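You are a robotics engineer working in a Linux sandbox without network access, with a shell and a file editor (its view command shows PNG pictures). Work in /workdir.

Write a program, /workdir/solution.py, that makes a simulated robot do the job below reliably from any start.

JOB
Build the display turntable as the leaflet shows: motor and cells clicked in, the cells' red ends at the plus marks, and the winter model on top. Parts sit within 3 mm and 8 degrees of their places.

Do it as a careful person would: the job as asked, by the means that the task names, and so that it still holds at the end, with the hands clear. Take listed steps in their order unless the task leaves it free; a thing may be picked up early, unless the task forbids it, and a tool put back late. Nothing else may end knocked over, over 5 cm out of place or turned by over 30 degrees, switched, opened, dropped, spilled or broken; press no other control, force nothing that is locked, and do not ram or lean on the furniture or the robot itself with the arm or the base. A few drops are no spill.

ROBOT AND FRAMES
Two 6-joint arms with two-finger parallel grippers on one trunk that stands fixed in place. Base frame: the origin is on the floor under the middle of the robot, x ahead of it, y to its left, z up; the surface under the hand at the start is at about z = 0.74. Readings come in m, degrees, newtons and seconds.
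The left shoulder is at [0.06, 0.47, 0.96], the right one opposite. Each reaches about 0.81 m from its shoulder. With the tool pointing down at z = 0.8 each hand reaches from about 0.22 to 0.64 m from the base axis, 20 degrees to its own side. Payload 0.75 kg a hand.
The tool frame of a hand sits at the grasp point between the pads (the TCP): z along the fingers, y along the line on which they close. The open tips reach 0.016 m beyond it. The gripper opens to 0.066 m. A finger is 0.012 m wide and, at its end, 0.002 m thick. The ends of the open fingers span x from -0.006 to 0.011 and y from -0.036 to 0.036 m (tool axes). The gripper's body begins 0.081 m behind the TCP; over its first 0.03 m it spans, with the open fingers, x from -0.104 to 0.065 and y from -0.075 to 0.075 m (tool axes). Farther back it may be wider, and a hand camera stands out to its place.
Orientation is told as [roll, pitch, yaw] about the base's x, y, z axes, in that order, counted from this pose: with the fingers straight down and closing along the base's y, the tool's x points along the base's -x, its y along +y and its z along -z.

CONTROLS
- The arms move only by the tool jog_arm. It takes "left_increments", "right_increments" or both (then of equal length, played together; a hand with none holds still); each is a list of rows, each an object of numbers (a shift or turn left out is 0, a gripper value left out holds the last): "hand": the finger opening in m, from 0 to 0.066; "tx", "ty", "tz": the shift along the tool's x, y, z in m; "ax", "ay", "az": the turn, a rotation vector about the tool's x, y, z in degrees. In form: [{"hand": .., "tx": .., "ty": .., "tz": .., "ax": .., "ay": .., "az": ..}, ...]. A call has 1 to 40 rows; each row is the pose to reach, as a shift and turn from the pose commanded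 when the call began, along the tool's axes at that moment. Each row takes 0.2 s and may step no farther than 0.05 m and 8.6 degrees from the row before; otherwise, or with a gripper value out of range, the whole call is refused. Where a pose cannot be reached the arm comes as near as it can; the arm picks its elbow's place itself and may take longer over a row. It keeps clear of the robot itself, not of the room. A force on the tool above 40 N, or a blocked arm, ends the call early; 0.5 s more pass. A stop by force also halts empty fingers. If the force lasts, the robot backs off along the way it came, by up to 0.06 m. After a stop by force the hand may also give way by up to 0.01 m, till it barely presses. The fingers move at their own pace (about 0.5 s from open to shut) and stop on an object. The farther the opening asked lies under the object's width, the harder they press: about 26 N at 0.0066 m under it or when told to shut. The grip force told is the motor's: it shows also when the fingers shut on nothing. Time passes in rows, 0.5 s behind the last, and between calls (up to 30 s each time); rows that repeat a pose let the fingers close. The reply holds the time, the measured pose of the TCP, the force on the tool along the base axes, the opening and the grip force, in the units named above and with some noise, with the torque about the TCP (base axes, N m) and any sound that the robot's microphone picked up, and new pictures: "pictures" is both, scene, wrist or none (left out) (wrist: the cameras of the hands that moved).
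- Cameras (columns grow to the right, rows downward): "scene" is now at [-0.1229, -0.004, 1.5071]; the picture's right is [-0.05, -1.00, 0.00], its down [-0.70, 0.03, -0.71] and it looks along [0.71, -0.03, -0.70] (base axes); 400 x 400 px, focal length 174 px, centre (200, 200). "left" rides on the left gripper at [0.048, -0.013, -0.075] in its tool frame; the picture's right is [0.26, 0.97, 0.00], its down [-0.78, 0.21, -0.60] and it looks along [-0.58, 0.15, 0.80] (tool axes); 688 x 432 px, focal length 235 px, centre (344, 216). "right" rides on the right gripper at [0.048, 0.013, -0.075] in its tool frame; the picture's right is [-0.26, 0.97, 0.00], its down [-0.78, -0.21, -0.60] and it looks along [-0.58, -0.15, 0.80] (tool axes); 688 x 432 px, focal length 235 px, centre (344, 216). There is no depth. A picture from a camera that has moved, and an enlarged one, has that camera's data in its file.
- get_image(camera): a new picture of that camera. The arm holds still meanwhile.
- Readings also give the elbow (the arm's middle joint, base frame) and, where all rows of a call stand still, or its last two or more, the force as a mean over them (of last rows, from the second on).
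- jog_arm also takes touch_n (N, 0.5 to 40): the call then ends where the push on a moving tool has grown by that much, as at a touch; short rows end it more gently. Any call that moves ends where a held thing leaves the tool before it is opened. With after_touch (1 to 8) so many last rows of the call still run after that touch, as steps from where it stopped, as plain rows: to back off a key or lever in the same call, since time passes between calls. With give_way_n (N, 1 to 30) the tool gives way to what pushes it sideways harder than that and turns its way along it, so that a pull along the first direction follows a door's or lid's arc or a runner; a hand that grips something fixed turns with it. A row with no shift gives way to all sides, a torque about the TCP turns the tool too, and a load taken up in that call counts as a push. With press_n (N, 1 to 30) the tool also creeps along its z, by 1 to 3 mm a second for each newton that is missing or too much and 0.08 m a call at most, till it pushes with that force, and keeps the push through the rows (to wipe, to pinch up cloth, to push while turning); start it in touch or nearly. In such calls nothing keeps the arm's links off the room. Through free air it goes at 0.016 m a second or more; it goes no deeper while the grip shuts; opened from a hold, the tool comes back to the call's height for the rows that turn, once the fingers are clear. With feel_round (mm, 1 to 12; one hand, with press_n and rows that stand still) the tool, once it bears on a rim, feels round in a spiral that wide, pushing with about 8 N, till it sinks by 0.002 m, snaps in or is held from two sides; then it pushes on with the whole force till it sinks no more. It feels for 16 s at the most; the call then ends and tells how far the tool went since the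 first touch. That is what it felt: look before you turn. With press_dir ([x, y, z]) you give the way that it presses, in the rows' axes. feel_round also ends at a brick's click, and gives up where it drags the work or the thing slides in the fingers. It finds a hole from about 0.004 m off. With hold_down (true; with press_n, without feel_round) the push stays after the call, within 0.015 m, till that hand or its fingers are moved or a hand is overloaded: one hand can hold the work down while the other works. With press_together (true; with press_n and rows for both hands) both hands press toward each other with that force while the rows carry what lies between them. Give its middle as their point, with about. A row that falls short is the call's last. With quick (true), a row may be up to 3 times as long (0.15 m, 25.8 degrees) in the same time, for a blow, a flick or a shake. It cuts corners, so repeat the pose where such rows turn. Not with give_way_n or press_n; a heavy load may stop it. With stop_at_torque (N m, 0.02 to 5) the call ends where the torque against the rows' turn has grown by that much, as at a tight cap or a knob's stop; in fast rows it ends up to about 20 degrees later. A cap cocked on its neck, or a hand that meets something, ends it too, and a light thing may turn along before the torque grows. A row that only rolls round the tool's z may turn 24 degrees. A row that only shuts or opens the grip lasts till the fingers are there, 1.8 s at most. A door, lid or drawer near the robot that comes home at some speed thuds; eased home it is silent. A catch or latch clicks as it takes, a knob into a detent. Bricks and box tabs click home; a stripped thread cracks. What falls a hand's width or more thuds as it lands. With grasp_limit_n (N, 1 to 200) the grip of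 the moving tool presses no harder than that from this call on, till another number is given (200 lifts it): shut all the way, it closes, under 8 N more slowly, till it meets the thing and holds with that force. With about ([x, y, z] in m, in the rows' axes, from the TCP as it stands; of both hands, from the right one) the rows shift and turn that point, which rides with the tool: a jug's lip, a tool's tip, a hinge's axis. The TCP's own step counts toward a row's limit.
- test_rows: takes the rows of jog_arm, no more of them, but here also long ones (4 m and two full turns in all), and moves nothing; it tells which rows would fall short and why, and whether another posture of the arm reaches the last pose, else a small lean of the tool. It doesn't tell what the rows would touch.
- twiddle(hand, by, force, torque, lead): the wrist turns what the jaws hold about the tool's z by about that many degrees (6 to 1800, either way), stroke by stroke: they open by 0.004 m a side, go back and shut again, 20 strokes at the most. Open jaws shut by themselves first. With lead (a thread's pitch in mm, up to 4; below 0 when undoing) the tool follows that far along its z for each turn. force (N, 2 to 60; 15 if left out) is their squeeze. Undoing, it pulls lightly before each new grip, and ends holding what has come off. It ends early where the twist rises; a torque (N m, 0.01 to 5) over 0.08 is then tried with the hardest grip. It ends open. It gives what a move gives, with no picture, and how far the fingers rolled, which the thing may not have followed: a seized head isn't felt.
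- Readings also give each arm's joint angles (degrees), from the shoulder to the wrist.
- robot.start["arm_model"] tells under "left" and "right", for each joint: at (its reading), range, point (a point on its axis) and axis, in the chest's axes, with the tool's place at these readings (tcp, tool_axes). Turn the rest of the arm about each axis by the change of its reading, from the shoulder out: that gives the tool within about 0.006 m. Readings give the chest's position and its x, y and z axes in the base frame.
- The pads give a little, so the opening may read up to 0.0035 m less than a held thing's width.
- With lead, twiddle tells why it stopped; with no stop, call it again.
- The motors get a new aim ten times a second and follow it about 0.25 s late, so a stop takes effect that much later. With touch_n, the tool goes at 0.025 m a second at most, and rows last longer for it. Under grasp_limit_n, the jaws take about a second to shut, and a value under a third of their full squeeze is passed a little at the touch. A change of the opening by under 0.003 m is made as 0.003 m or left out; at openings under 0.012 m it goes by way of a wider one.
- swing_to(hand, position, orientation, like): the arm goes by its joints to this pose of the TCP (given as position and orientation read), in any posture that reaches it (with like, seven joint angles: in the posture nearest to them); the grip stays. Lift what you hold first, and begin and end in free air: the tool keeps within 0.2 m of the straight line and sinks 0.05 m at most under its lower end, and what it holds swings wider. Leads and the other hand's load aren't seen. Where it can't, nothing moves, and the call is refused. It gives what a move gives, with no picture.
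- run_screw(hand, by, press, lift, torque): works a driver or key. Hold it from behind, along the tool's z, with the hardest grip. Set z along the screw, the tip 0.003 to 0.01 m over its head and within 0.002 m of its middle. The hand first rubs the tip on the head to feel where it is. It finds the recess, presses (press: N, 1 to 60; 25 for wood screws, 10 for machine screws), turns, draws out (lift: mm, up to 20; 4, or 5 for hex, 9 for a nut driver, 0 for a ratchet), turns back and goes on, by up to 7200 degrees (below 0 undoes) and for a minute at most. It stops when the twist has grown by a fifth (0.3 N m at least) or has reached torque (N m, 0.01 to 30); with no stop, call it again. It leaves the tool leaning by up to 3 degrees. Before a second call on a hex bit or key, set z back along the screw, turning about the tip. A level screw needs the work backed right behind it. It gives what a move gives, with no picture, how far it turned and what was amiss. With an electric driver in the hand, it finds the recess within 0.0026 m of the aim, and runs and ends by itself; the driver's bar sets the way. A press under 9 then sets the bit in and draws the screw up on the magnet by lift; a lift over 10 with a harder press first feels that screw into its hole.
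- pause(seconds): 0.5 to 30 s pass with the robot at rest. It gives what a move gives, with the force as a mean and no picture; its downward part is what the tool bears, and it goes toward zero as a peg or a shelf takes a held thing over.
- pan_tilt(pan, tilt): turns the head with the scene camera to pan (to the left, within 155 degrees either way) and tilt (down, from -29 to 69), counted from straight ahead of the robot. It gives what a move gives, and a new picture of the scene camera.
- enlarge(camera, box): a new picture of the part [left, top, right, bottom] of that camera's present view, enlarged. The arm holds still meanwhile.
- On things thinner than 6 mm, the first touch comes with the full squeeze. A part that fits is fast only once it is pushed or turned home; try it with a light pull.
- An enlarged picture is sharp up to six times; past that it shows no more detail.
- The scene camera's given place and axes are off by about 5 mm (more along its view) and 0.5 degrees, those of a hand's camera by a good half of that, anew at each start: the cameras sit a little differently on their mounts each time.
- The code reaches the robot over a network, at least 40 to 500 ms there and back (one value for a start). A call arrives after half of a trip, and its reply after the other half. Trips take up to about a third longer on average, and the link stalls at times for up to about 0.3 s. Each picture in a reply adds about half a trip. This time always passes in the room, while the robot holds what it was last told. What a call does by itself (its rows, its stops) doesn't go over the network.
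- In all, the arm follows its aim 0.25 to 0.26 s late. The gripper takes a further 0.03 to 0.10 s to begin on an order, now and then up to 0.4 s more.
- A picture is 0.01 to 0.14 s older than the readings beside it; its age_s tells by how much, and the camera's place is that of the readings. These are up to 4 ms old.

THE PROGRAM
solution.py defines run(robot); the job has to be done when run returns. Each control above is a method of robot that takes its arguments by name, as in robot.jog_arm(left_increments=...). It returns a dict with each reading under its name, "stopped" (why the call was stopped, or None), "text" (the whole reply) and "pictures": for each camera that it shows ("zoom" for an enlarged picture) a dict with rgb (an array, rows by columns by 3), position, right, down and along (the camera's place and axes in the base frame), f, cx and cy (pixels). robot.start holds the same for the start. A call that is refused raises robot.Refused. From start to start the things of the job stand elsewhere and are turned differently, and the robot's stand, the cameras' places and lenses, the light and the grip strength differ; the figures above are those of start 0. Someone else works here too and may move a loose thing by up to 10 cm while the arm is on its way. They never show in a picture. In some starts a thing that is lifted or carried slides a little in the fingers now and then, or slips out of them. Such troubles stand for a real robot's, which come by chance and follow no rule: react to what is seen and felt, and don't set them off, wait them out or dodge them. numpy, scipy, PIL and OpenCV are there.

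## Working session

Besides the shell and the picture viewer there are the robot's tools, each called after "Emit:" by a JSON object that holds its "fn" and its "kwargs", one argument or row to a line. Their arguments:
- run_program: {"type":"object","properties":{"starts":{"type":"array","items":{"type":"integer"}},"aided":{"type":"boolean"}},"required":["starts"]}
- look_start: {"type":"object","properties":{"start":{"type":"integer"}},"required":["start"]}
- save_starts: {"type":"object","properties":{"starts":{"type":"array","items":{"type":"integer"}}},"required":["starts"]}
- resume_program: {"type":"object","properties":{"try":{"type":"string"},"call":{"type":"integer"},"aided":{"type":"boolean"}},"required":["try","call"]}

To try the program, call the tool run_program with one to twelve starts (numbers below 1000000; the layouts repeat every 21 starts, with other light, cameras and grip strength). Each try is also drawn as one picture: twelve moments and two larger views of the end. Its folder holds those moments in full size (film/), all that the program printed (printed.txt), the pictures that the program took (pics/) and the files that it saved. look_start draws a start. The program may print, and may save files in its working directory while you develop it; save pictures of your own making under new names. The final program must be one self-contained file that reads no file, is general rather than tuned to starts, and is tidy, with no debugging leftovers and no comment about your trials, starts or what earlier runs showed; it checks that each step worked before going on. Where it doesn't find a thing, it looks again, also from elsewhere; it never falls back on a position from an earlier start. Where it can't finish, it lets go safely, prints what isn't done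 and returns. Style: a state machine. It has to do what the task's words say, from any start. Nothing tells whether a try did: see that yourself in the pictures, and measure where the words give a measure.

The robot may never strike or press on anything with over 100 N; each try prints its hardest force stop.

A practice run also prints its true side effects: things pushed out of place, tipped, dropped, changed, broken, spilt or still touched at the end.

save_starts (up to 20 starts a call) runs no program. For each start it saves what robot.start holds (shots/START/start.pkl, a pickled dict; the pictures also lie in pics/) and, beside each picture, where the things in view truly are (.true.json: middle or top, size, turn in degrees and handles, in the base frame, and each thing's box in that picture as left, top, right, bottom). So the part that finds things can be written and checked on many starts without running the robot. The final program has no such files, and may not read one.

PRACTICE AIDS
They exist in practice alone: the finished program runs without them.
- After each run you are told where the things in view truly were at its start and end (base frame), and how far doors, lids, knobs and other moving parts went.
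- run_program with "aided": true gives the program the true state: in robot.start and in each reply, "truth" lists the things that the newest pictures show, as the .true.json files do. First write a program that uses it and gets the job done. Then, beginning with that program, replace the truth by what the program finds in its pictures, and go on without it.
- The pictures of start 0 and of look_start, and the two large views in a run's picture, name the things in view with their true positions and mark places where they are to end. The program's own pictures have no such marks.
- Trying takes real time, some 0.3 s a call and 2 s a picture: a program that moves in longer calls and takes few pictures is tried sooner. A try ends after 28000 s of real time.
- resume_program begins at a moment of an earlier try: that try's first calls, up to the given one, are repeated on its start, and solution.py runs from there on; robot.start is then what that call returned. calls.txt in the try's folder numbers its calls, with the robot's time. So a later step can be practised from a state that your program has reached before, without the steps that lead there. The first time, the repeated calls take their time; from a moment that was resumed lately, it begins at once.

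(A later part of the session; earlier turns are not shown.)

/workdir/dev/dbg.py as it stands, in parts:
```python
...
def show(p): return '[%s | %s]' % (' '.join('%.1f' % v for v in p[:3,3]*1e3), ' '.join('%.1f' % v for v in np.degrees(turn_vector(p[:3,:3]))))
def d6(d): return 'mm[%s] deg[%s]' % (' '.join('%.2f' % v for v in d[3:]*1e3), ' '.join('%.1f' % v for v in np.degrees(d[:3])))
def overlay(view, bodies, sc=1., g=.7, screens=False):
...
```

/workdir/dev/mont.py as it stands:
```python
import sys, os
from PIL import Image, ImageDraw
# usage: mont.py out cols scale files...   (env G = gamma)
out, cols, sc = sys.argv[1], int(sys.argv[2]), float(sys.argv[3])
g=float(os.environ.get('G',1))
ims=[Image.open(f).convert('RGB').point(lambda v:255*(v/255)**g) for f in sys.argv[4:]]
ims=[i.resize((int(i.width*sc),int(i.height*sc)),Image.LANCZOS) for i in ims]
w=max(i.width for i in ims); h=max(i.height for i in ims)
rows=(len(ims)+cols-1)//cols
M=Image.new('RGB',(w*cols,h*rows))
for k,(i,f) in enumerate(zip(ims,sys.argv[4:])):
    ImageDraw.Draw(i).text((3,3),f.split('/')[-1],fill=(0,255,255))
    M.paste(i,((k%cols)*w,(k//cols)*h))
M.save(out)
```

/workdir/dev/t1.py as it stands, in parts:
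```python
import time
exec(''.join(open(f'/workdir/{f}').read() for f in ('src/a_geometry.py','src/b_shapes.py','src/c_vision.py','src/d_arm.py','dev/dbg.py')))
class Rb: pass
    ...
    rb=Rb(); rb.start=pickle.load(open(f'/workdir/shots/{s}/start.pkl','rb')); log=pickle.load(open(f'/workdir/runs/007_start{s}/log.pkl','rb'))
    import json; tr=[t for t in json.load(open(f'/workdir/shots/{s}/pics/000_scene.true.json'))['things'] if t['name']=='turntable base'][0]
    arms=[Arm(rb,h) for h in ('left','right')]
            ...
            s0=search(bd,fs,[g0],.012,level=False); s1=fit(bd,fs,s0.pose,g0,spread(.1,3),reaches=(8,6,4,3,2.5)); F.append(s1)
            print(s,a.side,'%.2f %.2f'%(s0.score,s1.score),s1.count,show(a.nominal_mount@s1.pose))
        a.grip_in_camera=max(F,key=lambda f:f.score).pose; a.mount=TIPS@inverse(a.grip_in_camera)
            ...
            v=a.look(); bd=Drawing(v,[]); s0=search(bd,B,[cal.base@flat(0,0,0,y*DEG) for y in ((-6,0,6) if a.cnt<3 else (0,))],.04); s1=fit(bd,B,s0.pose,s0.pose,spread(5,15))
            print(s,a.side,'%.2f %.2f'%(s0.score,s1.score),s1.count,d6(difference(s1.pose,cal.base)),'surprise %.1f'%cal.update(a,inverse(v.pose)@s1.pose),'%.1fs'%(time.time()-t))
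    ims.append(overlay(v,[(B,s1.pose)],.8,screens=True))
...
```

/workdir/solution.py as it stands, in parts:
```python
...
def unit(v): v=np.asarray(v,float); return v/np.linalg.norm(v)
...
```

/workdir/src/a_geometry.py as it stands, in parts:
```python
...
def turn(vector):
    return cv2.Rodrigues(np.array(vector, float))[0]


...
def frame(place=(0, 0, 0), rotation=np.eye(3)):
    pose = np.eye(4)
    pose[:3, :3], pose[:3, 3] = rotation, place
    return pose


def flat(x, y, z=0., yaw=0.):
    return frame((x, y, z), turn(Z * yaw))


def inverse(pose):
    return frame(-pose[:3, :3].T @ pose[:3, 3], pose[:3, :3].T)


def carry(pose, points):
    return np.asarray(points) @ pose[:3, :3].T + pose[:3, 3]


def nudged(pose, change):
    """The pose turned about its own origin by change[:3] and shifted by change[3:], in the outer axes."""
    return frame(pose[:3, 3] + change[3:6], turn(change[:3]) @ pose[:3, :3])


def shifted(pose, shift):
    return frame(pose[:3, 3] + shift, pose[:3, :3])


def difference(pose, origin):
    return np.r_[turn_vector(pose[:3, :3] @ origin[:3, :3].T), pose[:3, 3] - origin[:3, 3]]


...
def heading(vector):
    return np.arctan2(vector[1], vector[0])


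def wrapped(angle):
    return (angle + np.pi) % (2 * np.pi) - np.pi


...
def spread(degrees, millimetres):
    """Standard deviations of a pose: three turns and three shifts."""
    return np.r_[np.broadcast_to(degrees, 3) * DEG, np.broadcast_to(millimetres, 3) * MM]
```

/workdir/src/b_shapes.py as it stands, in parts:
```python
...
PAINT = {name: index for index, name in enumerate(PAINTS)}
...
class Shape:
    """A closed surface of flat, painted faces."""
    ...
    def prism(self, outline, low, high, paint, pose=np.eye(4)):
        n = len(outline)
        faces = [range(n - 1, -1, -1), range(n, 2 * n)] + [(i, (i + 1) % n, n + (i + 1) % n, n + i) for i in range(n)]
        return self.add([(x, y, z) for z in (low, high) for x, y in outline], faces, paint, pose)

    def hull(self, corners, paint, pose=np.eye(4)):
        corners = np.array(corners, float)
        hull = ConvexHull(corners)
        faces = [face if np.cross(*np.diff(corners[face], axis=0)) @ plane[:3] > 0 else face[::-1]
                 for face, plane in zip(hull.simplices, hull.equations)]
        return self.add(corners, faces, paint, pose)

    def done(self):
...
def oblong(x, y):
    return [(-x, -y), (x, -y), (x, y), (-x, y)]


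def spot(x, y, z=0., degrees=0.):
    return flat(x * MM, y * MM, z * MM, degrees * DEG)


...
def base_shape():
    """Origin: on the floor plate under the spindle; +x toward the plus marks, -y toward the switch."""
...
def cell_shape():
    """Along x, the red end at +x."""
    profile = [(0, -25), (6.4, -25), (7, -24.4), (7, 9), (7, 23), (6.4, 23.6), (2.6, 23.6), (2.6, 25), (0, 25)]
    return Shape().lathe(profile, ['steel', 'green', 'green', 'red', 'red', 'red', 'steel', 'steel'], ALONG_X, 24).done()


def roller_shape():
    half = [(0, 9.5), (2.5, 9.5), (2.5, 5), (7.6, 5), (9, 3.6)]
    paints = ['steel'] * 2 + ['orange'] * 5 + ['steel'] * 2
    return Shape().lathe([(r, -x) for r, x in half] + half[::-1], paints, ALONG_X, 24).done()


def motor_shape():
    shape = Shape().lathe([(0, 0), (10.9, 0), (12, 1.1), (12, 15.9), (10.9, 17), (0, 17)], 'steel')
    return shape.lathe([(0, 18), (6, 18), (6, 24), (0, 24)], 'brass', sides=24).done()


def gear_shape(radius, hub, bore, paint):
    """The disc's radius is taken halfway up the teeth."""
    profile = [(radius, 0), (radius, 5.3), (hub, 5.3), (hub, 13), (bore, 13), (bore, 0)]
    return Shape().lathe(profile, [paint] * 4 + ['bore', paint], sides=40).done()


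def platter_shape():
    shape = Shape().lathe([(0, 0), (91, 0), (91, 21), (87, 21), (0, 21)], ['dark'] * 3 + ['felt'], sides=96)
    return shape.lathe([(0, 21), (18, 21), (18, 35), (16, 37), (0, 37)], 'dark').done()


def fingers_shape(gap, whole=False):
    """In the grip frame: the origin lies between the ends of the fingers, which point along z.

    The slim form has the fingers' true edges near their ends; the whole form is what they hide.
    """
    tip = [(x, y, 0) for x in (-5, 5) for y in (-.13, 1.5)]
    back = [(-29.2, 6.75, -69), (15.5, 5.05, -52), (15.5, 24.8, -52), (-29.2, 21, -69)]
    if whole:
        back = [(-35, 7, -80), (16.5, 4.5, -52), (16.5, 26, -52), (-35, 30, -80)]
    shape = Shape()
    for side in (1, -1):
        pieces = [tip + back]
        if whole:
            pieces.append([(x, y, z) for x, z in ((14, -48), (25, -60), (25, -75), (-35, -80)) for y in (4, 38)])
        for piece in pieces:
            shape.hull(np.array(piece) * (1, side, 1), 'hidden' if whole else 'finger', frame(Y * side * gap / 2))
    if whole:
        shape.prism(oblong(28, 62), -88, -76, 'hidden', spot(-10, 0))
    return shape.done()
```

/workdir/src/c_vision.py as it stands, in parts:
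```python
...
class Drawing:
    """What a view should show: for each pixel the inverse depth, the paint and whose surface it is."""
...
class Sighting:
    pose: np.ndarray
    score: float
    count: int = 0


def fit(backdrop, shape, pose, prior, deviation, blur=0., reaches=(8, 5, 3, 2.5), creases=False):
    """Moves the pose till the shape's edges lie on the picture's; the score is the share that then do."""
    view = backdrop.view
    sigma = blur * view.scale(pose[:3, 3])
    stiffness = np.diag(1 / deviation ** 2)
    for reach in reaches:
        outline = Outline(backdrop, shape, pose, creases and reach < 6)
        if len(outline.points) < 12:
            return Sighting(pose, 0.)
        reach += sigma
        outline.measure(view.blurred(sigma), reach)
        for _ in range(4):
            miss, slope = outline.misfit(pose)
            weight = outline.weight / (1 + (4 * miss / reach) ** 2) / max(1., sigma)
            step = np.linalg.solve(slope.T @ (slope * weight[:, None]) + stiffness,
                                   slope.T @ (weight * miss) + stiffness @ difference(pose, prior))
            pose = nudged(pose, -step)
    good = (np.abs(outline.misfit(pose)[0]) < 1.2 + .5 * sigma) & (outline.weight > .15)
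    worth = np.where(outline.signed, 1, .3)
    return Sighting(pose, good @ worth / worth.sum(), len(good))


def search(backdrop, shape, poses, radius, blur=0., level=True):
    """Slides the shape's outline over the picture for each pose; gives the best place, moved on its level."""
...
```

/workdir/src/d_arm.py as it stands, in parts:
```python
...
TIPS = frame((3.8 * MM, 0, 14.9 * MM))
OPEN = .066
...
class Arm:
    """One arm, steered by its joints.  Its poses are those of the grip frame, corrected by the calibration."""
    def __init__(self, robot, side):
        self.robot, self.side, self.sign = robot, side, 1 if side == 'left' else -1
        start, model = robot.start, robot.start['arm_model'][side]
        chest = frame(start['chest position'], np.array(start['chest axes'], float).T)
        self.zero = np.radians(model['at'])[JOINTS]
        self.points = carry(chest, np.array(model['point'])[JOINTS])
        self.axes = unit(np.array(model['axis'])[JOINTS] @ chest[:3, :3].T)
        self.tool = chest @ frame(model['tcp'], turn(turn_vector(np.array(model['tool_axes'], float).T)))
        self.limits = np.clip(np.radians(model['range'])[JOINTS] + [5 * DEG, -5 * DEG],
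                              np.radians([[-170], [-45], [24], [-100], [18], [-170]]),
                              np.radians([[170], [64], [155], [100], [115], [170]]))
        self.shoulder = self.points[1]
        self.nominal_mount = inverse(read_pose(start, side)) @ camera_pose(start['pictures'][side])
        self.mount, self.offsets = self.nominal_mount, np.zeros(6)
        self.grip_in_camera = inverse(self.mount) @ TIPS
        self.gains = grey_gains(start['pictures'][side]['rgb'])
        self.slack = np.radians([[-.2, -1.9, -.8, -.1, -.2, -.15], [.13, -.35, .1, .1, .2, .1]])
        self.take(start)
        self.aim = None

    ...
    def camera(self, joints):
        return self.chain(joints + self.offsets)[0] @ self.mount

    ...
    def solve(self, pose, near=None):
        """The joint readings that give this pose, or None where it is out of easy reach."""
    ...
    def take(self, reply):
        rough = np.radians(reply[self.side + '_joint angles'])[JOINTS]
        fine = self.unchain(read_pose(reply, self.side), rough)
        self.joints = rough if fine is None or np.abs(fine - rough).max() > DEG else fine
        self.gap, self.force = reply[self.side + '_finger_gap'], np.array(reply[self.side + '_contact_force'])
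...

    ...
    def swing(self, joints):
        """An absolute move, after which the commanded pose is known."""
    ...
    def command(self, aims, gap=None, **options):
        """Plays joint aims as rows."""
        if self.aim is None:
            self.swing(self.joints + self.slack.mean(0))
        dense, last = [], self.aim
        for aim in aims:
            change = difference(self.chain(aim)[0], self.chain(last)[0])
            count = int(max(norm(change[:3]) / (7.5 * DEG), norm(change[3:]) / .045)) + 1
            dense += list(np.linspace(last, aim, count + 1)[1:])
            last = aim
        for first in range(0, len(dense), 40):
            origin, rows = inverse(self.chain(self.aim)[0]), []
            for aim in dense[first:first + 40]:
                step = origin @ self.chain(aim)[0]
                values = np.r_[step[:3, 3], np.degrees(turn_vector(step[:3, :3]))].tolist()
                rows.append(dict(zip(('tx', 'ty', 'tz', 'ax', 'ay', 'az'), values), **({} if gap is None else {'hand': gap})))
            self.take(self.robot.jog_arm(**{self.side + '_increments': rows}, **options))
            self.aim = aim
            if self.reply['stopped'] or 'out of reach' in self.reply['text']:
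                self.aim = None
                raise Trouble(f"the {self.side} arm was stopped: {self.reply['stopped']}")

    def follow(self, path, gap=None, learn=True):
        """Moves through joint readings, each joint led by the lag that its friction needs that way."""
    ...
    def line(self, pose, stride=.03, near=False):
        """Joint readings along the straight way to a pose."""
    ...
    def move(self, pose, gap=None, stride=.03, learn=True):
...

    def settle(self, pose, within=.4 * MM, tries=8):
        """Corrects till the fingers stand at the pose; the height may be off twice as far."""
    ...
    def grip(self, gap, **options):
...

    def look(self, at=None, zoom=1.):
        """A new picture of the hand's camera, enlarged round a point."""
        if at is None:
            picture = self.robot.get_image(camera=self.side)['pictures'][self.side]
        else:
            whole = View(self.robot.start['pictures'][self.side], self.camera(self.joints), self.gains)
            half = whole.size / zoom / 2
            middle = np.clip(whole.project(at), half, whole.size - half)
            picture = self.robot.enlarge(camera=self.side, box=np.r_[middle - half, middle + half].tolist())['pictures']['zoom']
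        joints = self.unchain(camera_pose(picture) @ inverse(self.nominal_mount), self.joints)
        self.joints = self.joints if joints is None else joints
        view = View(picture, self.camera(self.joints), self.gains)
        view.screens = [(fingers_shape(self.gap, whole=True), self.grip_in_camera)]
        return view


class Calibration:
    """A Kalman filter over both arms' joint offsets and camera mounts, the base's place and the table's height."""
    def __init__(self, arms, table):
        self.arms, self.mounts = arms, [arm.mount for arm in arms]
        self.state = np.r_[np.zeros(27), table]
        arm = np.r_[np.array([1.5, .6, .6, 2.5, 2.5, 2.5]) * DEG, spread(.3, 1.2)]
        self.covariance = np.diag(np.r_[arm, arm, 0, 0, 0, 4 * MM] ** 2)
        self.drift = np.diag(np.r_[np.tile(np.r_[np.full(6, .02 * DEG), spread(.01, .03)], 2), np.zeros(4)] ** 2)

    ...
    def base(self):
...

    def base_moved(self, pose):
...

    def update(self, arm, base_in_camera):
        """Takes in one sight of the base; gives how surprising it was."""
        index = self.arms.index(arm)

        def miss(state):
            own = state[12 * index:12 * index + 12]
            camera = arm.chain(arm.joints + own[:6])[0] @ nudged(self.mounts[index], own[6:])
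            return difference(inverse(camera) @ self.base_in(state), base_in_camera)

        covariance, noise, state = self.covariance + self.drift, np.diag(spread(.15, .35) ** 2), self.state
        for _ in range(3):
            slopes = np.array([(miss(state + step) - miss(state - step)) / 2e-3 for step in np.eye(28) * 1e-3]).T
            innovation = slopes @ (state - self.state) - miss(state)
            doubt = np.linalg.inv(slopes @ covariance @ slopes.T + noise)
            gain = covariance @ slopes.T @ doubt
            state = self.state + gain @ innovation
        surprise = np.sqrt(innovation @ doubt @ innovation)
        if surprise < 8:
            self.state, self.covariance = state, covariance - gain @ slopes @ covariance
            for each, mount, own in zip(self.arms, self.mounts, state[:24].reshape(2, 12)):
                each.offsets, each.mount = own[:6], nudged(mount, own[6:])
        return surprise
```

View /tmp/m.png

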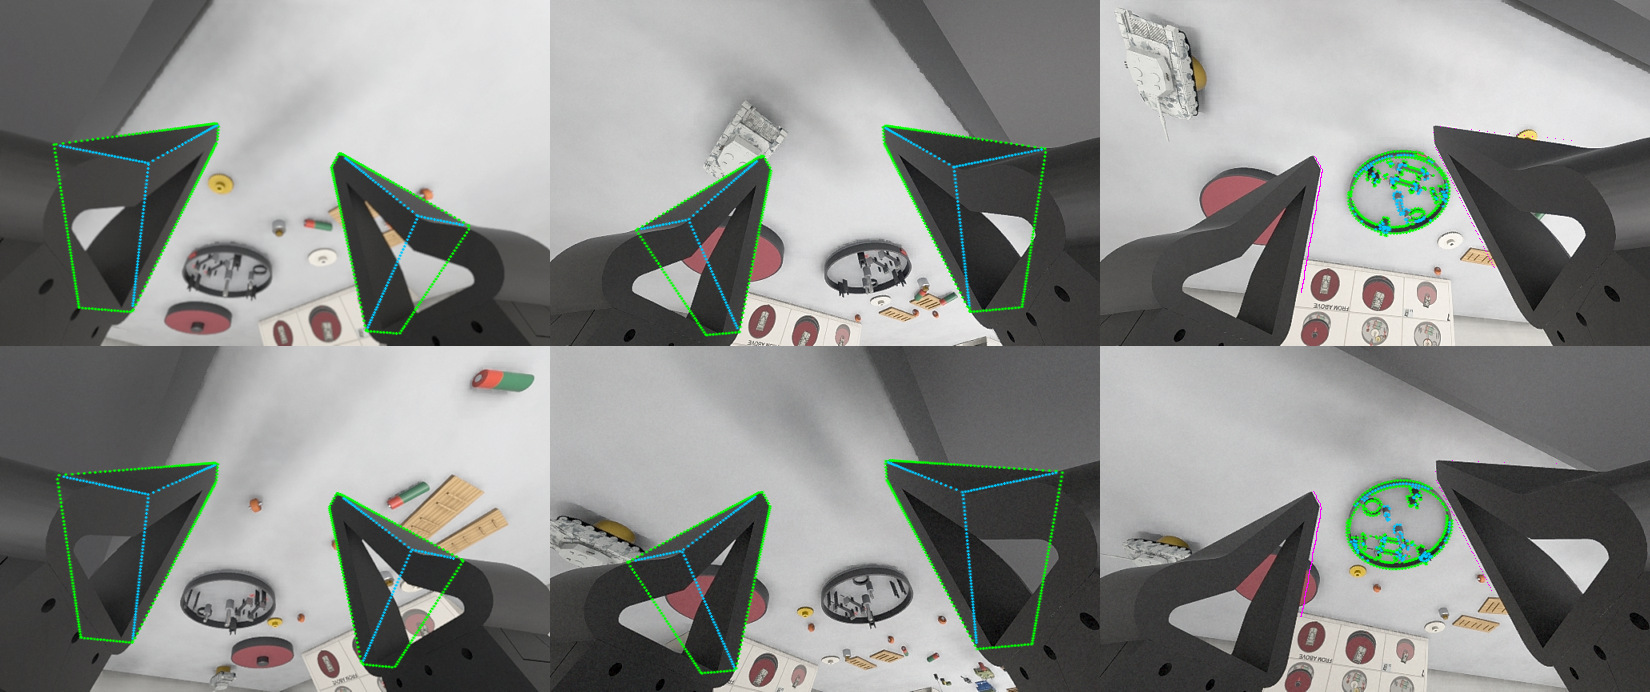

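```bash
cd /workdir; python3 - <<'EOF'
import re
p='src/b_shapes.py'; s=open(p).read()
s=s[:s.index('def fingers_shape')]+'''def fingertips_shape(gap):
    """In the grip frame: the origin lies between the ends of the fingers, which point along z."""
    finger = [(x, y, 0) for x in (-5, 5) for y in (-.13, 1.5)]
    finger += [(-20.8, 4.35, -45), (14.1, 4.35, -45), (14.1, 21.7, -45), (-20.8, 14.2, -45)]
    shape = Shape()
    for side in (1, -1):
        shape.hull(np.array(finger) * (1, side, 1), 'finger', frame(Y * side * gap / 2))
    shape.done().paints[shape.normals[:, 2] < -.9] = PAINT['hidden']
    return shape


def hand_shape(gap):
    """All that the hand hides from its own camera, in the grip frame."""
    finger = [(x, y, 0) for x in (-5, 5) for y in (-.13, 1.5)] + [(-33, 7.5, -78), (16, 5, -52), (16, 25.5, -52), (-33, 30, -78)]
    root = [(x, y, z) for x, z in ((14, -49), (25, -60), (25, -75), (-33, -78)) for y in (7, 38)]
    shape = Shape().prism(oblong(28, 62), -88, -76, 'hidden', spot(-10, 0))
    for side, piece in itertools.product((1, -1), (finger, root)):
        shape.hull(np.array(piece) * (1, side, 1), 'hidden', frame(Y * side * gap / 2))
    return shape.done()


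'''
open(p,'w').write(s)
p='src/c_vision.py'; s=open(p).read()
s=s.replace("    count: int = 0\n","    count: int = 0\n    covariance: np.ndarray = None\n")
s=s.replace("""            step = np.linalg.solve(slope.T @ (slope * weight[:, None]) + stiffness,
                                   slope.T @ (weight * miss) + stiffness @ difference(pose, prior))
            pose = nudged(pose, -step)
""","""            covariance = np.linalg.inv(slope.T @ (slope * weight[:, None]) + stiffness)
            pose = nudged(pose, -covariance @ (slope.T @ (weight * miss) + stiffness @ difference(pose, prior)))
""").replace("worth.sum(), len(good))","worth.sum(), len(good), covariance)")
open(p,'w').write(s)
p='src/d_arm.py'; s=open(p).read()
s=s.replace("fingers_shape(self.gap, whole=True)","hand_shape(self.gap)").replace("[[170], [64]","[[170], [66]").replace("[24], [-100]","[20], [-100]").replace("+ [5 * DEG, -5 * DEG]","+ [3 * DEG, -3 * DEG]")
s=s.replace("def update(self, arm, base_in_camera):","def update(self, arm, view, sighting):")
s=s.replace("""        index = self.arms.index(arm)
""","""        index, base_in_camera = self.arms.index(arm), inverse(view.pose) @ sighting.pose
        axes = np.kron(np.eye(2), view.pose[:3, :3])
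        noise = np.diag(spread(.12, .3) ** 2) + 2 * axes.T @ sighting.covariance @ axes
""").replace("covariance, noise, state = self.covariance + self.drift, np.diag(spread(.15, .35) ** 2), self.state","covariance, state = self.covariance + self.drift, self.state").replace("0, 0, 0, 4 * MM]","0, 0, 0, 2 * MM]")
open(p,'w').write(s)
EOF
cat > dev/x1.py <<'EOF'
import time
SH=dict(cell=cell_shape(),roller=roller_shape(),motor=motor_shape(),small=gear_shape(16.2,6.5,3.1,'yellow'),large=gear_shape(27.3,8.5,4.15,'white'),platter=platter_shape(),base=base_shape())
NAME=dict(cell='green cell',roller='orange roller',motor='small motor',small='small gear',large='large gear',platter='turntable platter',base='turntable base',model='mounted winter model')
REST=dict(cell=7,roller=9); TIP=dict(cell=-4,roller=-4,motor=9,small=7,large=7,platter=24,base=28,model=25); WIDTH=dict(cell=14,roller=18,motor=24,small=13,large=17,platter=36,base=8,model=50); BLUR=dict(small=.7*MM,large=.7*MM,motor=.6*MM)
def toolR(yaw,pitch=0,roll=0): return turn(Z*yaw)@turn(X*roll)@turn(-Y*pitch)@TOOL_DOWN
class Exp:
    def __init__(s,robot):
        s.r=robot; s.L,s.R=s.arms=[Arm(robot,h) for h in ('left','right')]; s.n=0; s.placed=[]; s.t0=time.time()
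        for a in s.arms: a.swing(a.solve(s.parkpose(a)))
        s.truth=robot.pan_tilt(pan=0,tilt=48)['truth']+robot.start['truth']
    def parkpose(s,a): return frame((.28,.5*a.sign,1.03),TOOL_DOWN)
    def park(s,a): s.travel(a,s.parkpose(a))
    def save(s,view,bodies,tag,screens=False):
        s.n+=1; cv2.imwrite('o%03d_%s.jpg'%(s.n,tag),overlay(view,bodies,screens=screens)[...,::-1]); 
        pickle.dump((view.image.clip(0,255).astype(np.uint8),view.f,view.centre,view.pose,[p for _,p in bodies],[p for _,p in view.screens]),open('v%03d_%s.pkl'%(s.n,tag),'wb'))
    def where(s,kind,i=0):
        t=[t for t in s.truth if t['name']==NAME[kind]][i]
        return flat(t['centre'][0],t['centre'][1],.746 if kind=='base' else .74+REST.get(kind,0)*MM,t['yaw']*DEG)
    def travel(s,a,pose,z=.86,gap=None):
        z=max(z,pose[2,3]); p=a.pose
        if p[2,3]<z-.01: a.move(shifted(p,Z*(z-p[2,3])+unit(a.shoulder*[1,1,0]-p[:3,3]*[1,1,0])*.002))
        a.move(shifted(pose,Z*(z-pose[2,3])),gap)
        if z>pose[2,3]+.002: a.move(pose)
    def reach(s,a,place,yaw):
        for pitch in range(0,46,3):
            d=unit((np.array(place)-a.shoulder)*[1,1,0]); p=frame(place,turn(np.cross(d,Z)*pitch*DEG)@toolR(yaw))
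            if a.solve(shifted(p,d*.012)) is not None: return p
    def calibrate(s):
        B=s.where('base')
        for a in s.arms:
            s.travel(a,frame((.33,.25*a.sign,.92),toolR(-a.sign*.5)),gap=OPEN); v=a.look(); v.screens=[]; bd=Drawing(v,[]); fs=fingertips_shape(a.gap); g0=v.pose@a.grip_in_camera
            s1=fit(bd,fs,search(bd,fs,[g0],.012,level=False).pose,g0,spread(.1,3),reaches=(8,6,4,3,2.5)); s.save(v,[(fs,s1.pose)],'fingers')
            a.grip_in_camera=inverse(v.pose)@s1.pose; a.mount=TIPS@inverse(a.grip_in_camera); print('fingers',s1.score,show(a.nominal_mount@a.grip_in_camera)); s.park(a)
        s.cal=Calibration(s.arms,.74); s.cal.base_moved(B)
        for a in s.arms:
            B=s.cal.base; rad=heading(B[:3,3]-a.shoulder)
            for k,(dy,back,h) in enumerate(((0,.06,.11),(80,.03,.10),(-80,.03,.10),(160,0,.11),(0,.14,.09))):
                yaw=rad+dy*DEG; s.travel(a,s.reach(a,B[:3,3]+Z*h-turn(Z*rad)@X*back,yaw)); s.sight(a,k==0)
            s.park(a)
    def sight(s,a,wide=False,held=None,tag='base',yaws=(0,)):
        v=a.look(); B=s.cal.base; others=[(sh,B@p) for sh,p in s.placed]+([(held[0],a.pose@held[1])] if held else [])
        bd=Drawing(v,others); s0=search(bd,SH['base'],[B@flat(0,0,0,y*DEG) for y in ((-6,0,6) if wide else yaws)],.04 if wide else .012); s1=fit(bd,SH['base'],s0.pose,s0.pose,spread(5,15))
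        print('  base',a.side,'%.2f %.2f'%(s0.score,s1.score),s1.count,d6(difference(s1.pose,B)),'surprise %.1f'%s.cal.update(a,v,s1))
        rel=inverse(v.pose)@s1.pose
        if held: s.save(v,[(SH['base'],s1.pose),others[-1]],tag)
        return a.camera(a.joints)@rel
    def locate(s,a,kind,pose,radius,zoom):
        v=a.look(pose[:3,3],zoom); bd=Drawing(v,[]); bl=BLUR.get(kind,0)
        s0=search(bd,SH[kind],[pose],radius,bl); s1=fit(bd,SH[kind],s0.pose,pose,spread([1,1,20 if kind in REST else .1],[20,20,1]),bl,creases=kind in('motor','roller'))
        print('  locate',kind,'%.2f %.2f'%(s0.score,s1.score),s1.count,d6(difference(s1.pose,pose))); s.save(v,[(SH[kind],s1.pose)],kind)
        return s1.pose
    def inhand(s,a,kind,rel):
        pose=a.pose@rel; v=a.look(pose[:3,3],1 if kind=='platter' else 2.2); pose=a.pose@rel; bd=Drawing(v,[]); bl=BLUR.get(kind,0)
        s1=fit(bd,SH[kind],pose,pose,spread(3,2),bl,creases=kind in('motor','roller')); new=inverse(a.pose)@s1.pose
        print('  inhand',kind,'%.2f'%s1.score,s1.count,d6(difference(new,rel)),'gap',a.gap); s.save(v,[(SH[kind],s1.pose)],'held'+kind,True)
        return new
    def report(s,a,target,tag=''):
        print('   ',tag,d6(difference(a.pose,target)),'lag',np.degrees(a.aim-a.joints) if a.aim is not None else None,'F',a.force,'gap',a.gap)
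    def lower(s,a,target,way,steps,gap=None,quiet=False):
        for h in steps:
            t=shifted(target,-way*h*MM); a.follow(a.line(t,.005),gap,learn=h>2)
            if not quiet: s.report(a,t,'h%g'%h)
    def pick(s,a,kind,pose,R,i=0):
        g=frame(pose[:3,3]+Z*TIP[kind]*MM,R); rel=inverse(pose)@g; way=R[:,2]
        s.travel(a,shifted(g,-way*.055),gap=OPEN)
        if kind=='base': pose=s.sight(a)
        elif kind!='model': pose=s.locate(a,kind,pose,.015,2 if kind!='platter' else 1)
        g=frame(carry(pose,rel[:3,3]),turn(Z*wrapped(heading(pose[:3,0])-heading((g@inverse(rel))[:3,0])))@R); rel=inverse(pose)@g
        a.settle(shifted(g,-way*.03),1*MM)
        if kind not in ('base','model'): pose=s.locate(a,kind,pose,.004,2.5 if kind!='platter' else 1); g=frame(carry(pose,rel[:3,3]),g[:3,:3])
        s.lower(a,g,way,(20,10,4,0),min(OPEN,(WIDTH[kind]+9)*MM))
        before=a.pose; a.grip(0.); s.report(a,g,'gripped'); rel=inverse(a.pose)@pose; rel[1,3]=0
        return rel
    def sound(s,a): return [l for l in a.reply['text'].split('\n') if not l.split(':')[0] in a.reply and l.strip()]
    def put(s,a,kind,rel,pose):
        g=pose@inverse(rel); s.lower(a,g,-Z,(10,4,1,-1.5)); a.grip(min(OPEN,(WIDTH[kind]+8)*MM)); s.report(a,g,'opened'); a.move(shifted(g,-g[:3,2]*.04),stride=.01)
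    def hover(s,a,kind,rel,seat,h):
        s.travel(a,shifted(s.cal.base@seat@inverse(rel),Z*(h+.01)),z=.83)
        for k in range(2):
            rel=s.inhand(a,kind,rel); B=s.sight(a,held=(SH[kind],rel)); g=B@seat@inverse(rel)
            ok=a.settle(shifted(g,Z*h)); s.report(a,shifted(g,Z*h),'settled %s'%ok)
        return rel,g
    def press(s,a,g,forces):
        for f in forces:
            a.take(s.r.jog_arm(**{a.side+'_increments':[dict(tz=0.)]*10},press_n=f,press_dir=(a.pose[:3,:3].T@-Z).tolist())); a.aim=None
            s.report(a,g,'pressed %g'%f); print('      ',a.reply['stopped'],s.sound(a),a.reply['time_s'])
EOF
cat > dev/x1a.py <<'EOF'
def run(robot):
    s=Exp(robot); s.calibrate(); L,R=s.arms; print('time',time.time()-s.t0, L.reply['time_s'])
    B=s.cal.base; yaw=heading(B[:3,3]-R.shoulder); g=s.reach(R,B[:3,3]+Z*.028,yaw)
    rel=s.pick(R,'base',B,g[:3,:3])
    R.move(shifted(R.pose,Z*.012),stride=.004); s.report(R,R.pose,'lifted'); v=R.look(); bd=Drawing(v,[]); s1=fit(bd,SH['base'],R.pose@rel,R.pose@rel,spread(5,10),reaches=(14,10,8,5,3)); s.save(v,[(SH['base'],s1.pose)],'lifted'); print('lifted',s1.score,d6(difference(s1.pose,B)))
    goal=flat(.335,.02,B[2,3],heading(B[:3,0])+40*DEG)
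    R.move(shifted(goal@inverse(rel),Z*.012),stride=.012); s.put(R,'base',rel,goal); s.cal.base_moved(goal); R.move(shifted(R.pose,Z*.03),OPEN); s.sight(R,True); s.park(R)
    B=s.cal.base; s.travel(L,s.reach(L,B[:3,3]+Z*.09,-1)); s.sight(L)
    c=s.where('cell',1); cands=[toolR(heading(c[:3,0])+k*np.pi) for k in (0,1)]; seat=spot(0,-60,8.2)
    cands=[r for r in cands if L.solve(frame(c[:3,3],r)) is not None and L.solve(B@seat@inverse(c)@frame(c[:3,3],r)) is not None]
    rel=s.pick(L,'cell',c,cands[0]); rel=s.inhand(L,'cell',rel); L.move(shifted(L.pose,Z*.03)); 
    rel,g=s.hover(L,'cell',rel,seat,.02); s.lower(L,g,-Z,(13,9,6,3,0,-3,-6,-10)); print(s.sound(L)); s.inhand(L,'cell',rel)
    s.press(L,g,(5,10,15,22,30)); s.inhand(L,'cell',rel)
    L.take(robot.jog_arm(left_increments=[dict(tz=0.,hand=.021)])); s.report(L,g,'opened')
    L.take(robot.jog_arm(left_increments=[dict(tz=-.01*k) for k in range(1,6)])); s.report(L,g,'up'); L.move(L.pose,OPEN)
    B=s.sight(L); s.locate(L,'cell',B@seat,.004,2.5); print('time',time.time()-s.t0, L.reply['time_s'])
EOF
cat src/[a-d]_*.py dev/dbg.py dev/x1.py dev/x1a.py > solution.py; python3 -c "import solution"
```

```text
(no output)
```

Emit:
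{"fn": "run_program", "kwargs": {
  "starts": [4],
  "aided": true
}}

```text
start 4: the program ran to its end; ended at 214 s after 139 calls; force stops 1, the hardest at 40 N; side effects: none; picture: runs/010_start4/film.png
truly, at the start (base frame, m): turntable base middle [0.468, -0.015, 0.768], turned -93.0 degrees; small gear middle [0.308, 0.149, 0.746], turned 175.0 degrees; large gear middle [0.569, 0.156, 0.746], turned -113.0 degrees; orange roller middle [0.527, 0.371, 0.749], turned -109.0 degrees; orange roller middle [0.554, 0.302, 0.749], turned -84.0 degrees; orange roller middle [0.681, 0.179, 0.749], turned -161.0 degrees; turntable platter middle [0.577, -0.265, 0.758], turned 166.0 degrees; mounted winter model middle [0.371, -0.353, 0.766], turned 89.0 degrees; small motor middle [0.433, 0.155, 0.752], turned -20.0 degrees; green cell middle [0.442, 0.292, 0.75], turned -4.0 degrees; green cell middle [0.475, 0.207, 0.747], turned -146.0 degrees; cell rest middle [0.496, 0.285, 0.745], turned -90.0 degrees; roller rest middle [0.606, 0.285, 0.744], turned -90.0 degrees
truly, at the end (base frame, m): turntable base middle [0.337, 0.016, 0.768], turned -69.0 degrees; small gear middle [0.308, 0.149, 0.746], turned 175.0 degrees; large gear middle [0.569, 0.156, 0.746], turned -113.0 degrees; turntable platter middle [0.577, -0.265, 0.758], turned 166.0 degrees; mounted winter model middle [0.371, -0.353, 0.766], turned 89.0 degrees; green cell middle [0.282, -0.005, 0.757], turned -70.0 degrees; roller rest middle [0.606, 0.285, 0.744], turned -90.0 degrees
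0.82  0.06 -0.18  0.04] F [-2.4  6.3  0.2] gap 0.0129
  inhand cell 0.87 154 mm[-0.06 0.00 0.15] deg[-0.2 0.3 0.1] gap 0.0129
  base left 0.40 0.98 741 mm[0.19 1.21 -0.29] deg[0.3 0.0 -4.2] surprise 11.7
    settled True mm[-0.13 -0.17 -0.04] deg[0.1 0.1 0.1] lag [ 0.22 -2.47  0.64 -0.05 -0.67 -0.05] F [ 3.4 -6.9 -2.1] gap 0.0129
    h13 mm[-0.72 0.33 -1.95] deg[0.2 0.0 -0.2] lag [ 0.13 -0.7   0.54  0.02 -0.51  0.1 ] F [0.4 0.4 1.4] gap 0.0129
    h9 mm[-0.57 0.70 0.04] deg[0.1 -0.2 0.1] lag [-0.17 -0.49  0.25  0.27 -0.42 -0.15] F [ 0.6 -1.9  1.3] gap 0.0129
    h6 mm[0.14 -0.08 0.05] deg[0.2 0.0 0.1] lag [-0.15 -0.67 -0.54  0.25 -0.75 -0.03] F [-4.1 10.   4.9] gap 0.0129
    h3 mm[0.41 -1.07 1.90] deg[-0.2 0.0 0.0] lag [-0.12 -0.55  0.6   0.14 -0.87  0.02] F [-1.   1.4  6.2] gap 0.0129
    h0 mm[0.34 -0.94 2.86] deg[-0.4 0.2 0.1] lag [-0.   -0.24  0.48 -0.4  -0.8   0.18] F [-0.6  1.3  6.7] gap 0.0129
    h-3 mm[0.50 -1.16 3.65] deg[-0.4 -0.1 0.0] lag [ 0.28 -0.11  0.37 -0.19 -0.73  0.04] F [-0.8  0.3 13.1] gap 0.0129
    h-6 mm[0.67 -1.34 6.56] deg[-0.4 -0.3 0.0] lag [ 0.2   0.18 -0.68  0.05 -1.04 -0.16] F [-5.5 14.1 13.2] gap 0.0129
    h-10 mm[0.97 -2.24 10.86] deg[-0.4 -0.3 0.1] lag [ 0.16  0.47 -0.34  0.26 -1.68 -0.22] F [-5.4 14.6 17.5] gap 0.0129
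[]
  inhand cell 0.69 156 mm[0.01 0.03 -0.07] deg[-0.2 -0.4 -0.1] gap 0.0129
    pressed 5 mm[0.76 -2.12 0.87] deg[-0.3 -0.2 0.1] lag None F [-3.2  7.4  7.3] gap 0.0129
       None [] 197.7
    pressed 10 mm[0.87 -2.34 0.86] deg[-0.4 -0.3 0.1] lag None F [-5.1  9.9 10.6] gap 0.0129
       None [] 200.3
    pressed 15 mm[0.97 -2.54 0.76] deg[-0.4 -0.3 0.1] lag None F [-6.7 14.1 15.3] gap 0.0129
       None [] 203.1
    pressed 22 mm[1.96 -4.58 -2.41] deg[-0.9 -0.4 0.2] lag None F [-6.9 16.2 22.5] gap 0.0129
       None [] 205.7
    pressed 30 mm[1.53 -4.36 -2.20] deg[-0.8 -0.3 0.1] lag None F [-1.9  2.8  0.9] gap 0.0129
       stopped in row 8 (left hand): the force on the tool passed its limit at 40 N (the readings are from after the stop); the commanded pose is now the measured one [] 207.8
  inhand cell 0.72 163 mm[2.06 0.05 -3.08] deg[0.3 -0.4 0.1] gap 0.0129
    opened mm[0.64 -4.95 -2.30] deg[-0.8 -0.3 0.1] lag None F [ 1.1 -0.3  1.1] gap 0.0207
    up mm[-0.65 1.38 34.79] deg[0.3 0.3 0.2] lag None F [ 0.  -0.1 -2.8] gap 0.0207
  base left 0.41 0.92 1048 mm[0.90 -0.48 -0.32] deg[0.2 0.0 -3.5] surprise 9.7
  locate cell 0.46 0.96 205 mm[0.11 -0.17 0.75] deg[-0.8 -0.2 -0.7]
time 161.51418614387512 213.2
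```

```bash
cd /workdir; head -52 runs/010_start4/printed.txt | cut -c1-150; ls runs/010_start4/*.jpg; G=1 python3 dev/mont.py /tmp/m.png 3 0.8 $(ls runs/010_start4/o*.jpg | sed -n '3p;5p;6p;8p;11p;12p;13p;14p')
```

```text
fingers 0.9783783783783784 [0.7 1.7 14.8 | 0.1 0.1 -0.1]
fingers 0.9625668449197861 [0.1 -2.2 14.2 | 0.0 0.1 -0.1]
  base left 0.62 0.93 589 mm[-0.82 -6.62 2.71] deg[-1.9 0.1 -1.0] surprise 0.7
  base left 0.72 0.98 783 mm[0.95 0.86 -0.24] deg[0.5 -0.2 -0.0] surprise 1.1
  base left 0.70 0.96 758 mm[1.36 -0.73 -0.58] deg[0.3 -0.1 0.0] surprise 2.0
  base left 0.72 0.97 781 mm[0.03 0.38 -0.19] deg[0.1 -0.1 0.0] surprise 0.9
  base left 0.75 0.97 509 mm[0.76 0.54 -0.04] deg[-0.3 -0.3 0.1] surprise 1.8
  base right 0.61 0.96 585 mm[4.96 -3.16 1.71] deg[-1.5 -2.6 -0.0] surprise 1.5
  base right 0.78 0.98 739 mm[-0.87 -0.34 -0.03] deg[-0.0 -0.1 -0.0] surprise 0.6
  base right 0.78 0.98 827 mm[-0.12 0.03 -0.67] deg[-0.1 0.2 0.1] surprise 1.4
  base right 0.80 0.92 825 mm[-0.01 -0.19 0.31] deg[-0.1 -0.0 0.0] surprise 0.8
  base right 0.78 0.97 467 mm[0.17 -0.01 0.46] deg[0.0 -0.0 -0.1] surprise 0.8
time 67.46440100669861 61.6
  base right 0.78 0.96 778 mm[-0.25 -0.28 -0.58] deg[-0.1 0.1 0.0] surprise 1.4
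    h20 mm[-0.47 -1.60 -1.06] deg[-0.4 0.4 -0.0] lag [ 0.03 -0.95 -0.13 -0.05 -0.59 -0.03] F [-6.1 -8.3  0.8] gap 0.017
    h10 mm[0.36 -0.35 -0.27] deg[-0.3 0.4 -0.0] lag [ 0.32 -1.44  0.89 -0.18 -1.4   0.28] F [-6.3 -6.5  1.1] gap 0.017
    h4 mm[3.79 4.69 6.74] deg[1.1 -0.9 -0.0] lag [ 0.3  -1.03  0.53 -0.18 -0.59  0.24] F [2.  1.5 1. ] gap 0.017
    h0 mm[-1.44 -0.03 3.05] deg[0.1 -0.1 -0.1] lag [ 0.19 -0.37 -0.54 -0.12  0.19  0.06] F [2.6 4.  0.7] gap 0.017
    gripped mm[-0.38 -1.24 2.86] deg[0.0 -0.0 -0.2] lag [ 0.33 -0.45 -0.43 -0.11  0.05  0.01] F [-5.6 -6.7  2.9] gap 0.0075
    lifted mm[0.00 0.00 0.00] deg[0.0 0.0 0.0] lag [ 0.28 -2.44 -0.27 -0.03  0.47  0.07] F [ 5.3  5.5 -4.3] gap 0.0075
lifted 0.984354628422425 mm[-3.57 -2.95 0.80] deg[-0.0 -0.0 0.1]
    h10 mm[-2.83 -2.81 -4.89] deg[-0.8 0.2 0.3] lag [-0.17 -3.28 -0.48  0.42 -0.55 -0.33] F [ 2.   5.5 -8.8] gap 0.0075
    h4 mm[0.22 -2.05 -1.10] deg[0.3 -0.0 0.3] lag [ 0.08 -0.69 -1.42  0.08  0.36  0.32] F [ 2.5  1.8 -4.5] gap 0.0075
    h1 mm[0.78 -4.65 -2.02] deg[-0.7 0.0 -0.2] lag [ 0.14 -0.71 -1.66  0.29  0.15  0.01] F [-4.8 -7.7 -5.7] gap 0.0075
    h-1.5 mm[0.79 -3.65 -0.22] deg[-0.7 0.0 -0.3] lag [ 0.09 -0.71 -1.27  0.65 -0.44 -0.31] F [-3.8 -6.9 -3.5] gap 0.0075
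    opened mm[-0.21 -0.77 -1.15] deg[0.1 0.4 -0.4] lag [ 0.12 -0.69 -1.27 -0.23  0.03  0.08] F [ 0.  -0.8 -0.2] gap 0.0156
  base right 0.52 0.68 714 mm[-0.81 -1.56 -0.33] deg[0.1 -0.3 -13.2] surprise 1.5
  base left 0.49 0.96 850 mm[0.00 0.56 -0.21] deg[0.2 0.1 -4.2] surprise 11.6
  locate cell 0.56 0.97 151 mm[-3.70 0.63 -0.63] deg[-0.2 0.3 -0.2]
  locate cell 0.43 0.93 220 mm[-0.07 0.15 0.99] deg[0.2 -0.1 0.1]
    h20 mm[3.86 1.17 2.19] deg[-0.3 -0.2 0.5] lag [ 0.18 -0.53  0.34 -0.12 -0.5  -0.02] F [ 0.6 -1.3  1.1] gap 0.0235
    h10 mm[0.11 0.77 1.70] deg[-0.1 -0.3 -0.1] lag [ 0.16 -0.1  -0.28  0.03 -0.1   0.01] F [ 1.2 -0.2  2.1] gap 0.0235
    h4 mm[-2.78 1.37 -2.57] deg[0.3 0.4 -0.1] lag [ 0.1  -0.34 -0.86  0.03 -0.18  0.02] F [-4.6  2.8  2.1] gap 0.0235
    h0 mm[-0.47 -0.43 -0.60] deg[0.0 -0.1 -0.1] lag [-0.05 -0.3  -0.9   0.11  0.06 -0.06] F [-2.8  1.6  1.3] gap 0.0235
    gripped mm[-0.16 -0.56 -0.61] deg[-0.1 -0.2 -0.1] lag [-0.02 -0.3  -0.9   0.06  0.15  0.  ] F [-4.   2.8  2.6] gap 0.0129
  inhand cell 0.70 156 mm[0.27 0.07 -0.02] deg[-0.4 0.2 -0.1] gap 0.0129
  inhand cell 0.77 155 mm[-0.08 0.12 0.10] deg[-0.3 -0.9 0.1] gap 0.0129
  base left 0.40 0.99 745 mm[0.19 1.35 -0.25] deg[0.3 0.0 -4.2] surprise 11.7
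    settled False mm[1.05 -0.49 0.64] deg[-0.2 -0.2 0.1] lag [ 0.25 -0.47 -0.82  0.06 -0.18  0.04] F [-2.4  6.3  0.2] gap 0.0129
  inhand cell 0.87 154 mm[-0.06 0.00 0.15] deg[-0.2 0.3 0.1] gap 0.0129
  base left 0.40 0.98 741 mm[0.19 1.21 -0.29] deg[0.3 0.0 -4.2] surprise 11.7
    settled True mm[-0.13 -0.17 -0.04] deg[0.1 0.1 0.1] lag [ 0.22 -2.47  0.64 -0.05 -0.67 -0.05] F [ 3.4 -6.9 -2.1] gap 0.0129
    h13 mm[-0.72 0.33 -1.95] deg[0.2 0.0 -0.2] lag [ 0.13 -0.7   0.54  0.02 -0.51  0.1 ] F [0.4 0.4 1.4] gap 0.0129
    h9 mm[-0.57 0.70 0.04] deg[0.1 -0.2 0.1] lag [-0.17 -0.49  0.25  0.27 -0.42 -0.15] F [ 0.6 -1.9  1.3] gap 0.0129
    h6 mm[0.14 -0.08 0.05] deg[0.2 0.0 0.1] lag [-0.15 -0.67 -0.54  0.25 -0.75 -0.03] F [-4.1 10.   4.9] gap 0.0129
    h3 mm[0.41 -1.07 1.90] deg[-0.2 0.0 0.0] lag [-0.12 -0.55  0.6   0.14 -0.87  0.02] F [-1.   1.4  6.2] gap 0.0129
    h0 mm[0.34 -0.94 2.86] deg[-0.4 0.2 0.1] lag [-0.   -0.24  0.48 -0.4  -0.8   0.18] F [-0.6  1.3  6.7] gap 0.0129
    h-3 mm[0.50 -1.16 3.65] deg[-0.4 -0.1 0.0] lag [ 0.28 -0.11  0.37 -0.19 -0.73  0.04] F [-0.8  0.3 13.1] gap 0.0129
    h-6 mm[0.67 -1.34 6.56] deg[-0.4 -0.3 0.0] lag [ 0.2   0.18 -0.68  0.05 -1.04 -0.16] F [-5.5 14.1 13.2] gap 0.0129
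    h-10 mm[0.97 -2.24 10.86] deg[-0.4 -0.3 0.1] lag [ 0.16  0.47 -0.34  0.26 -1.68 -0.22] F [-5.4 14.6 17.5] gap 0.0129
[]
  inhand cell 0.69 156 mm[0.01 0.03 -0.07] deg[-0.2 -0.4 -0.1] gap 0.0129
runs/010_start4/o001_fingers.jpg
runs/010_start4/o002_fingers.jpg
runs/010_start4/o003_lifted.jpg
runs/010_start4/o004_cell.jpg
runs/010_start4/o005_cell.jpg
runs/010_start4/o006_heldcell.jpg
runs/010_start4/o007_heldcell.jpg
runs/010_start4/o008_base.jpg
runs/010_start4/o009_heldcell.jpg
runs/010_start4/o010_base.jpg
runs/010_start4/o011_heldcell.jpg
runs/010_start4/o012_heldcell.jpg
runs/010_start4/o013_cell.jpg
```

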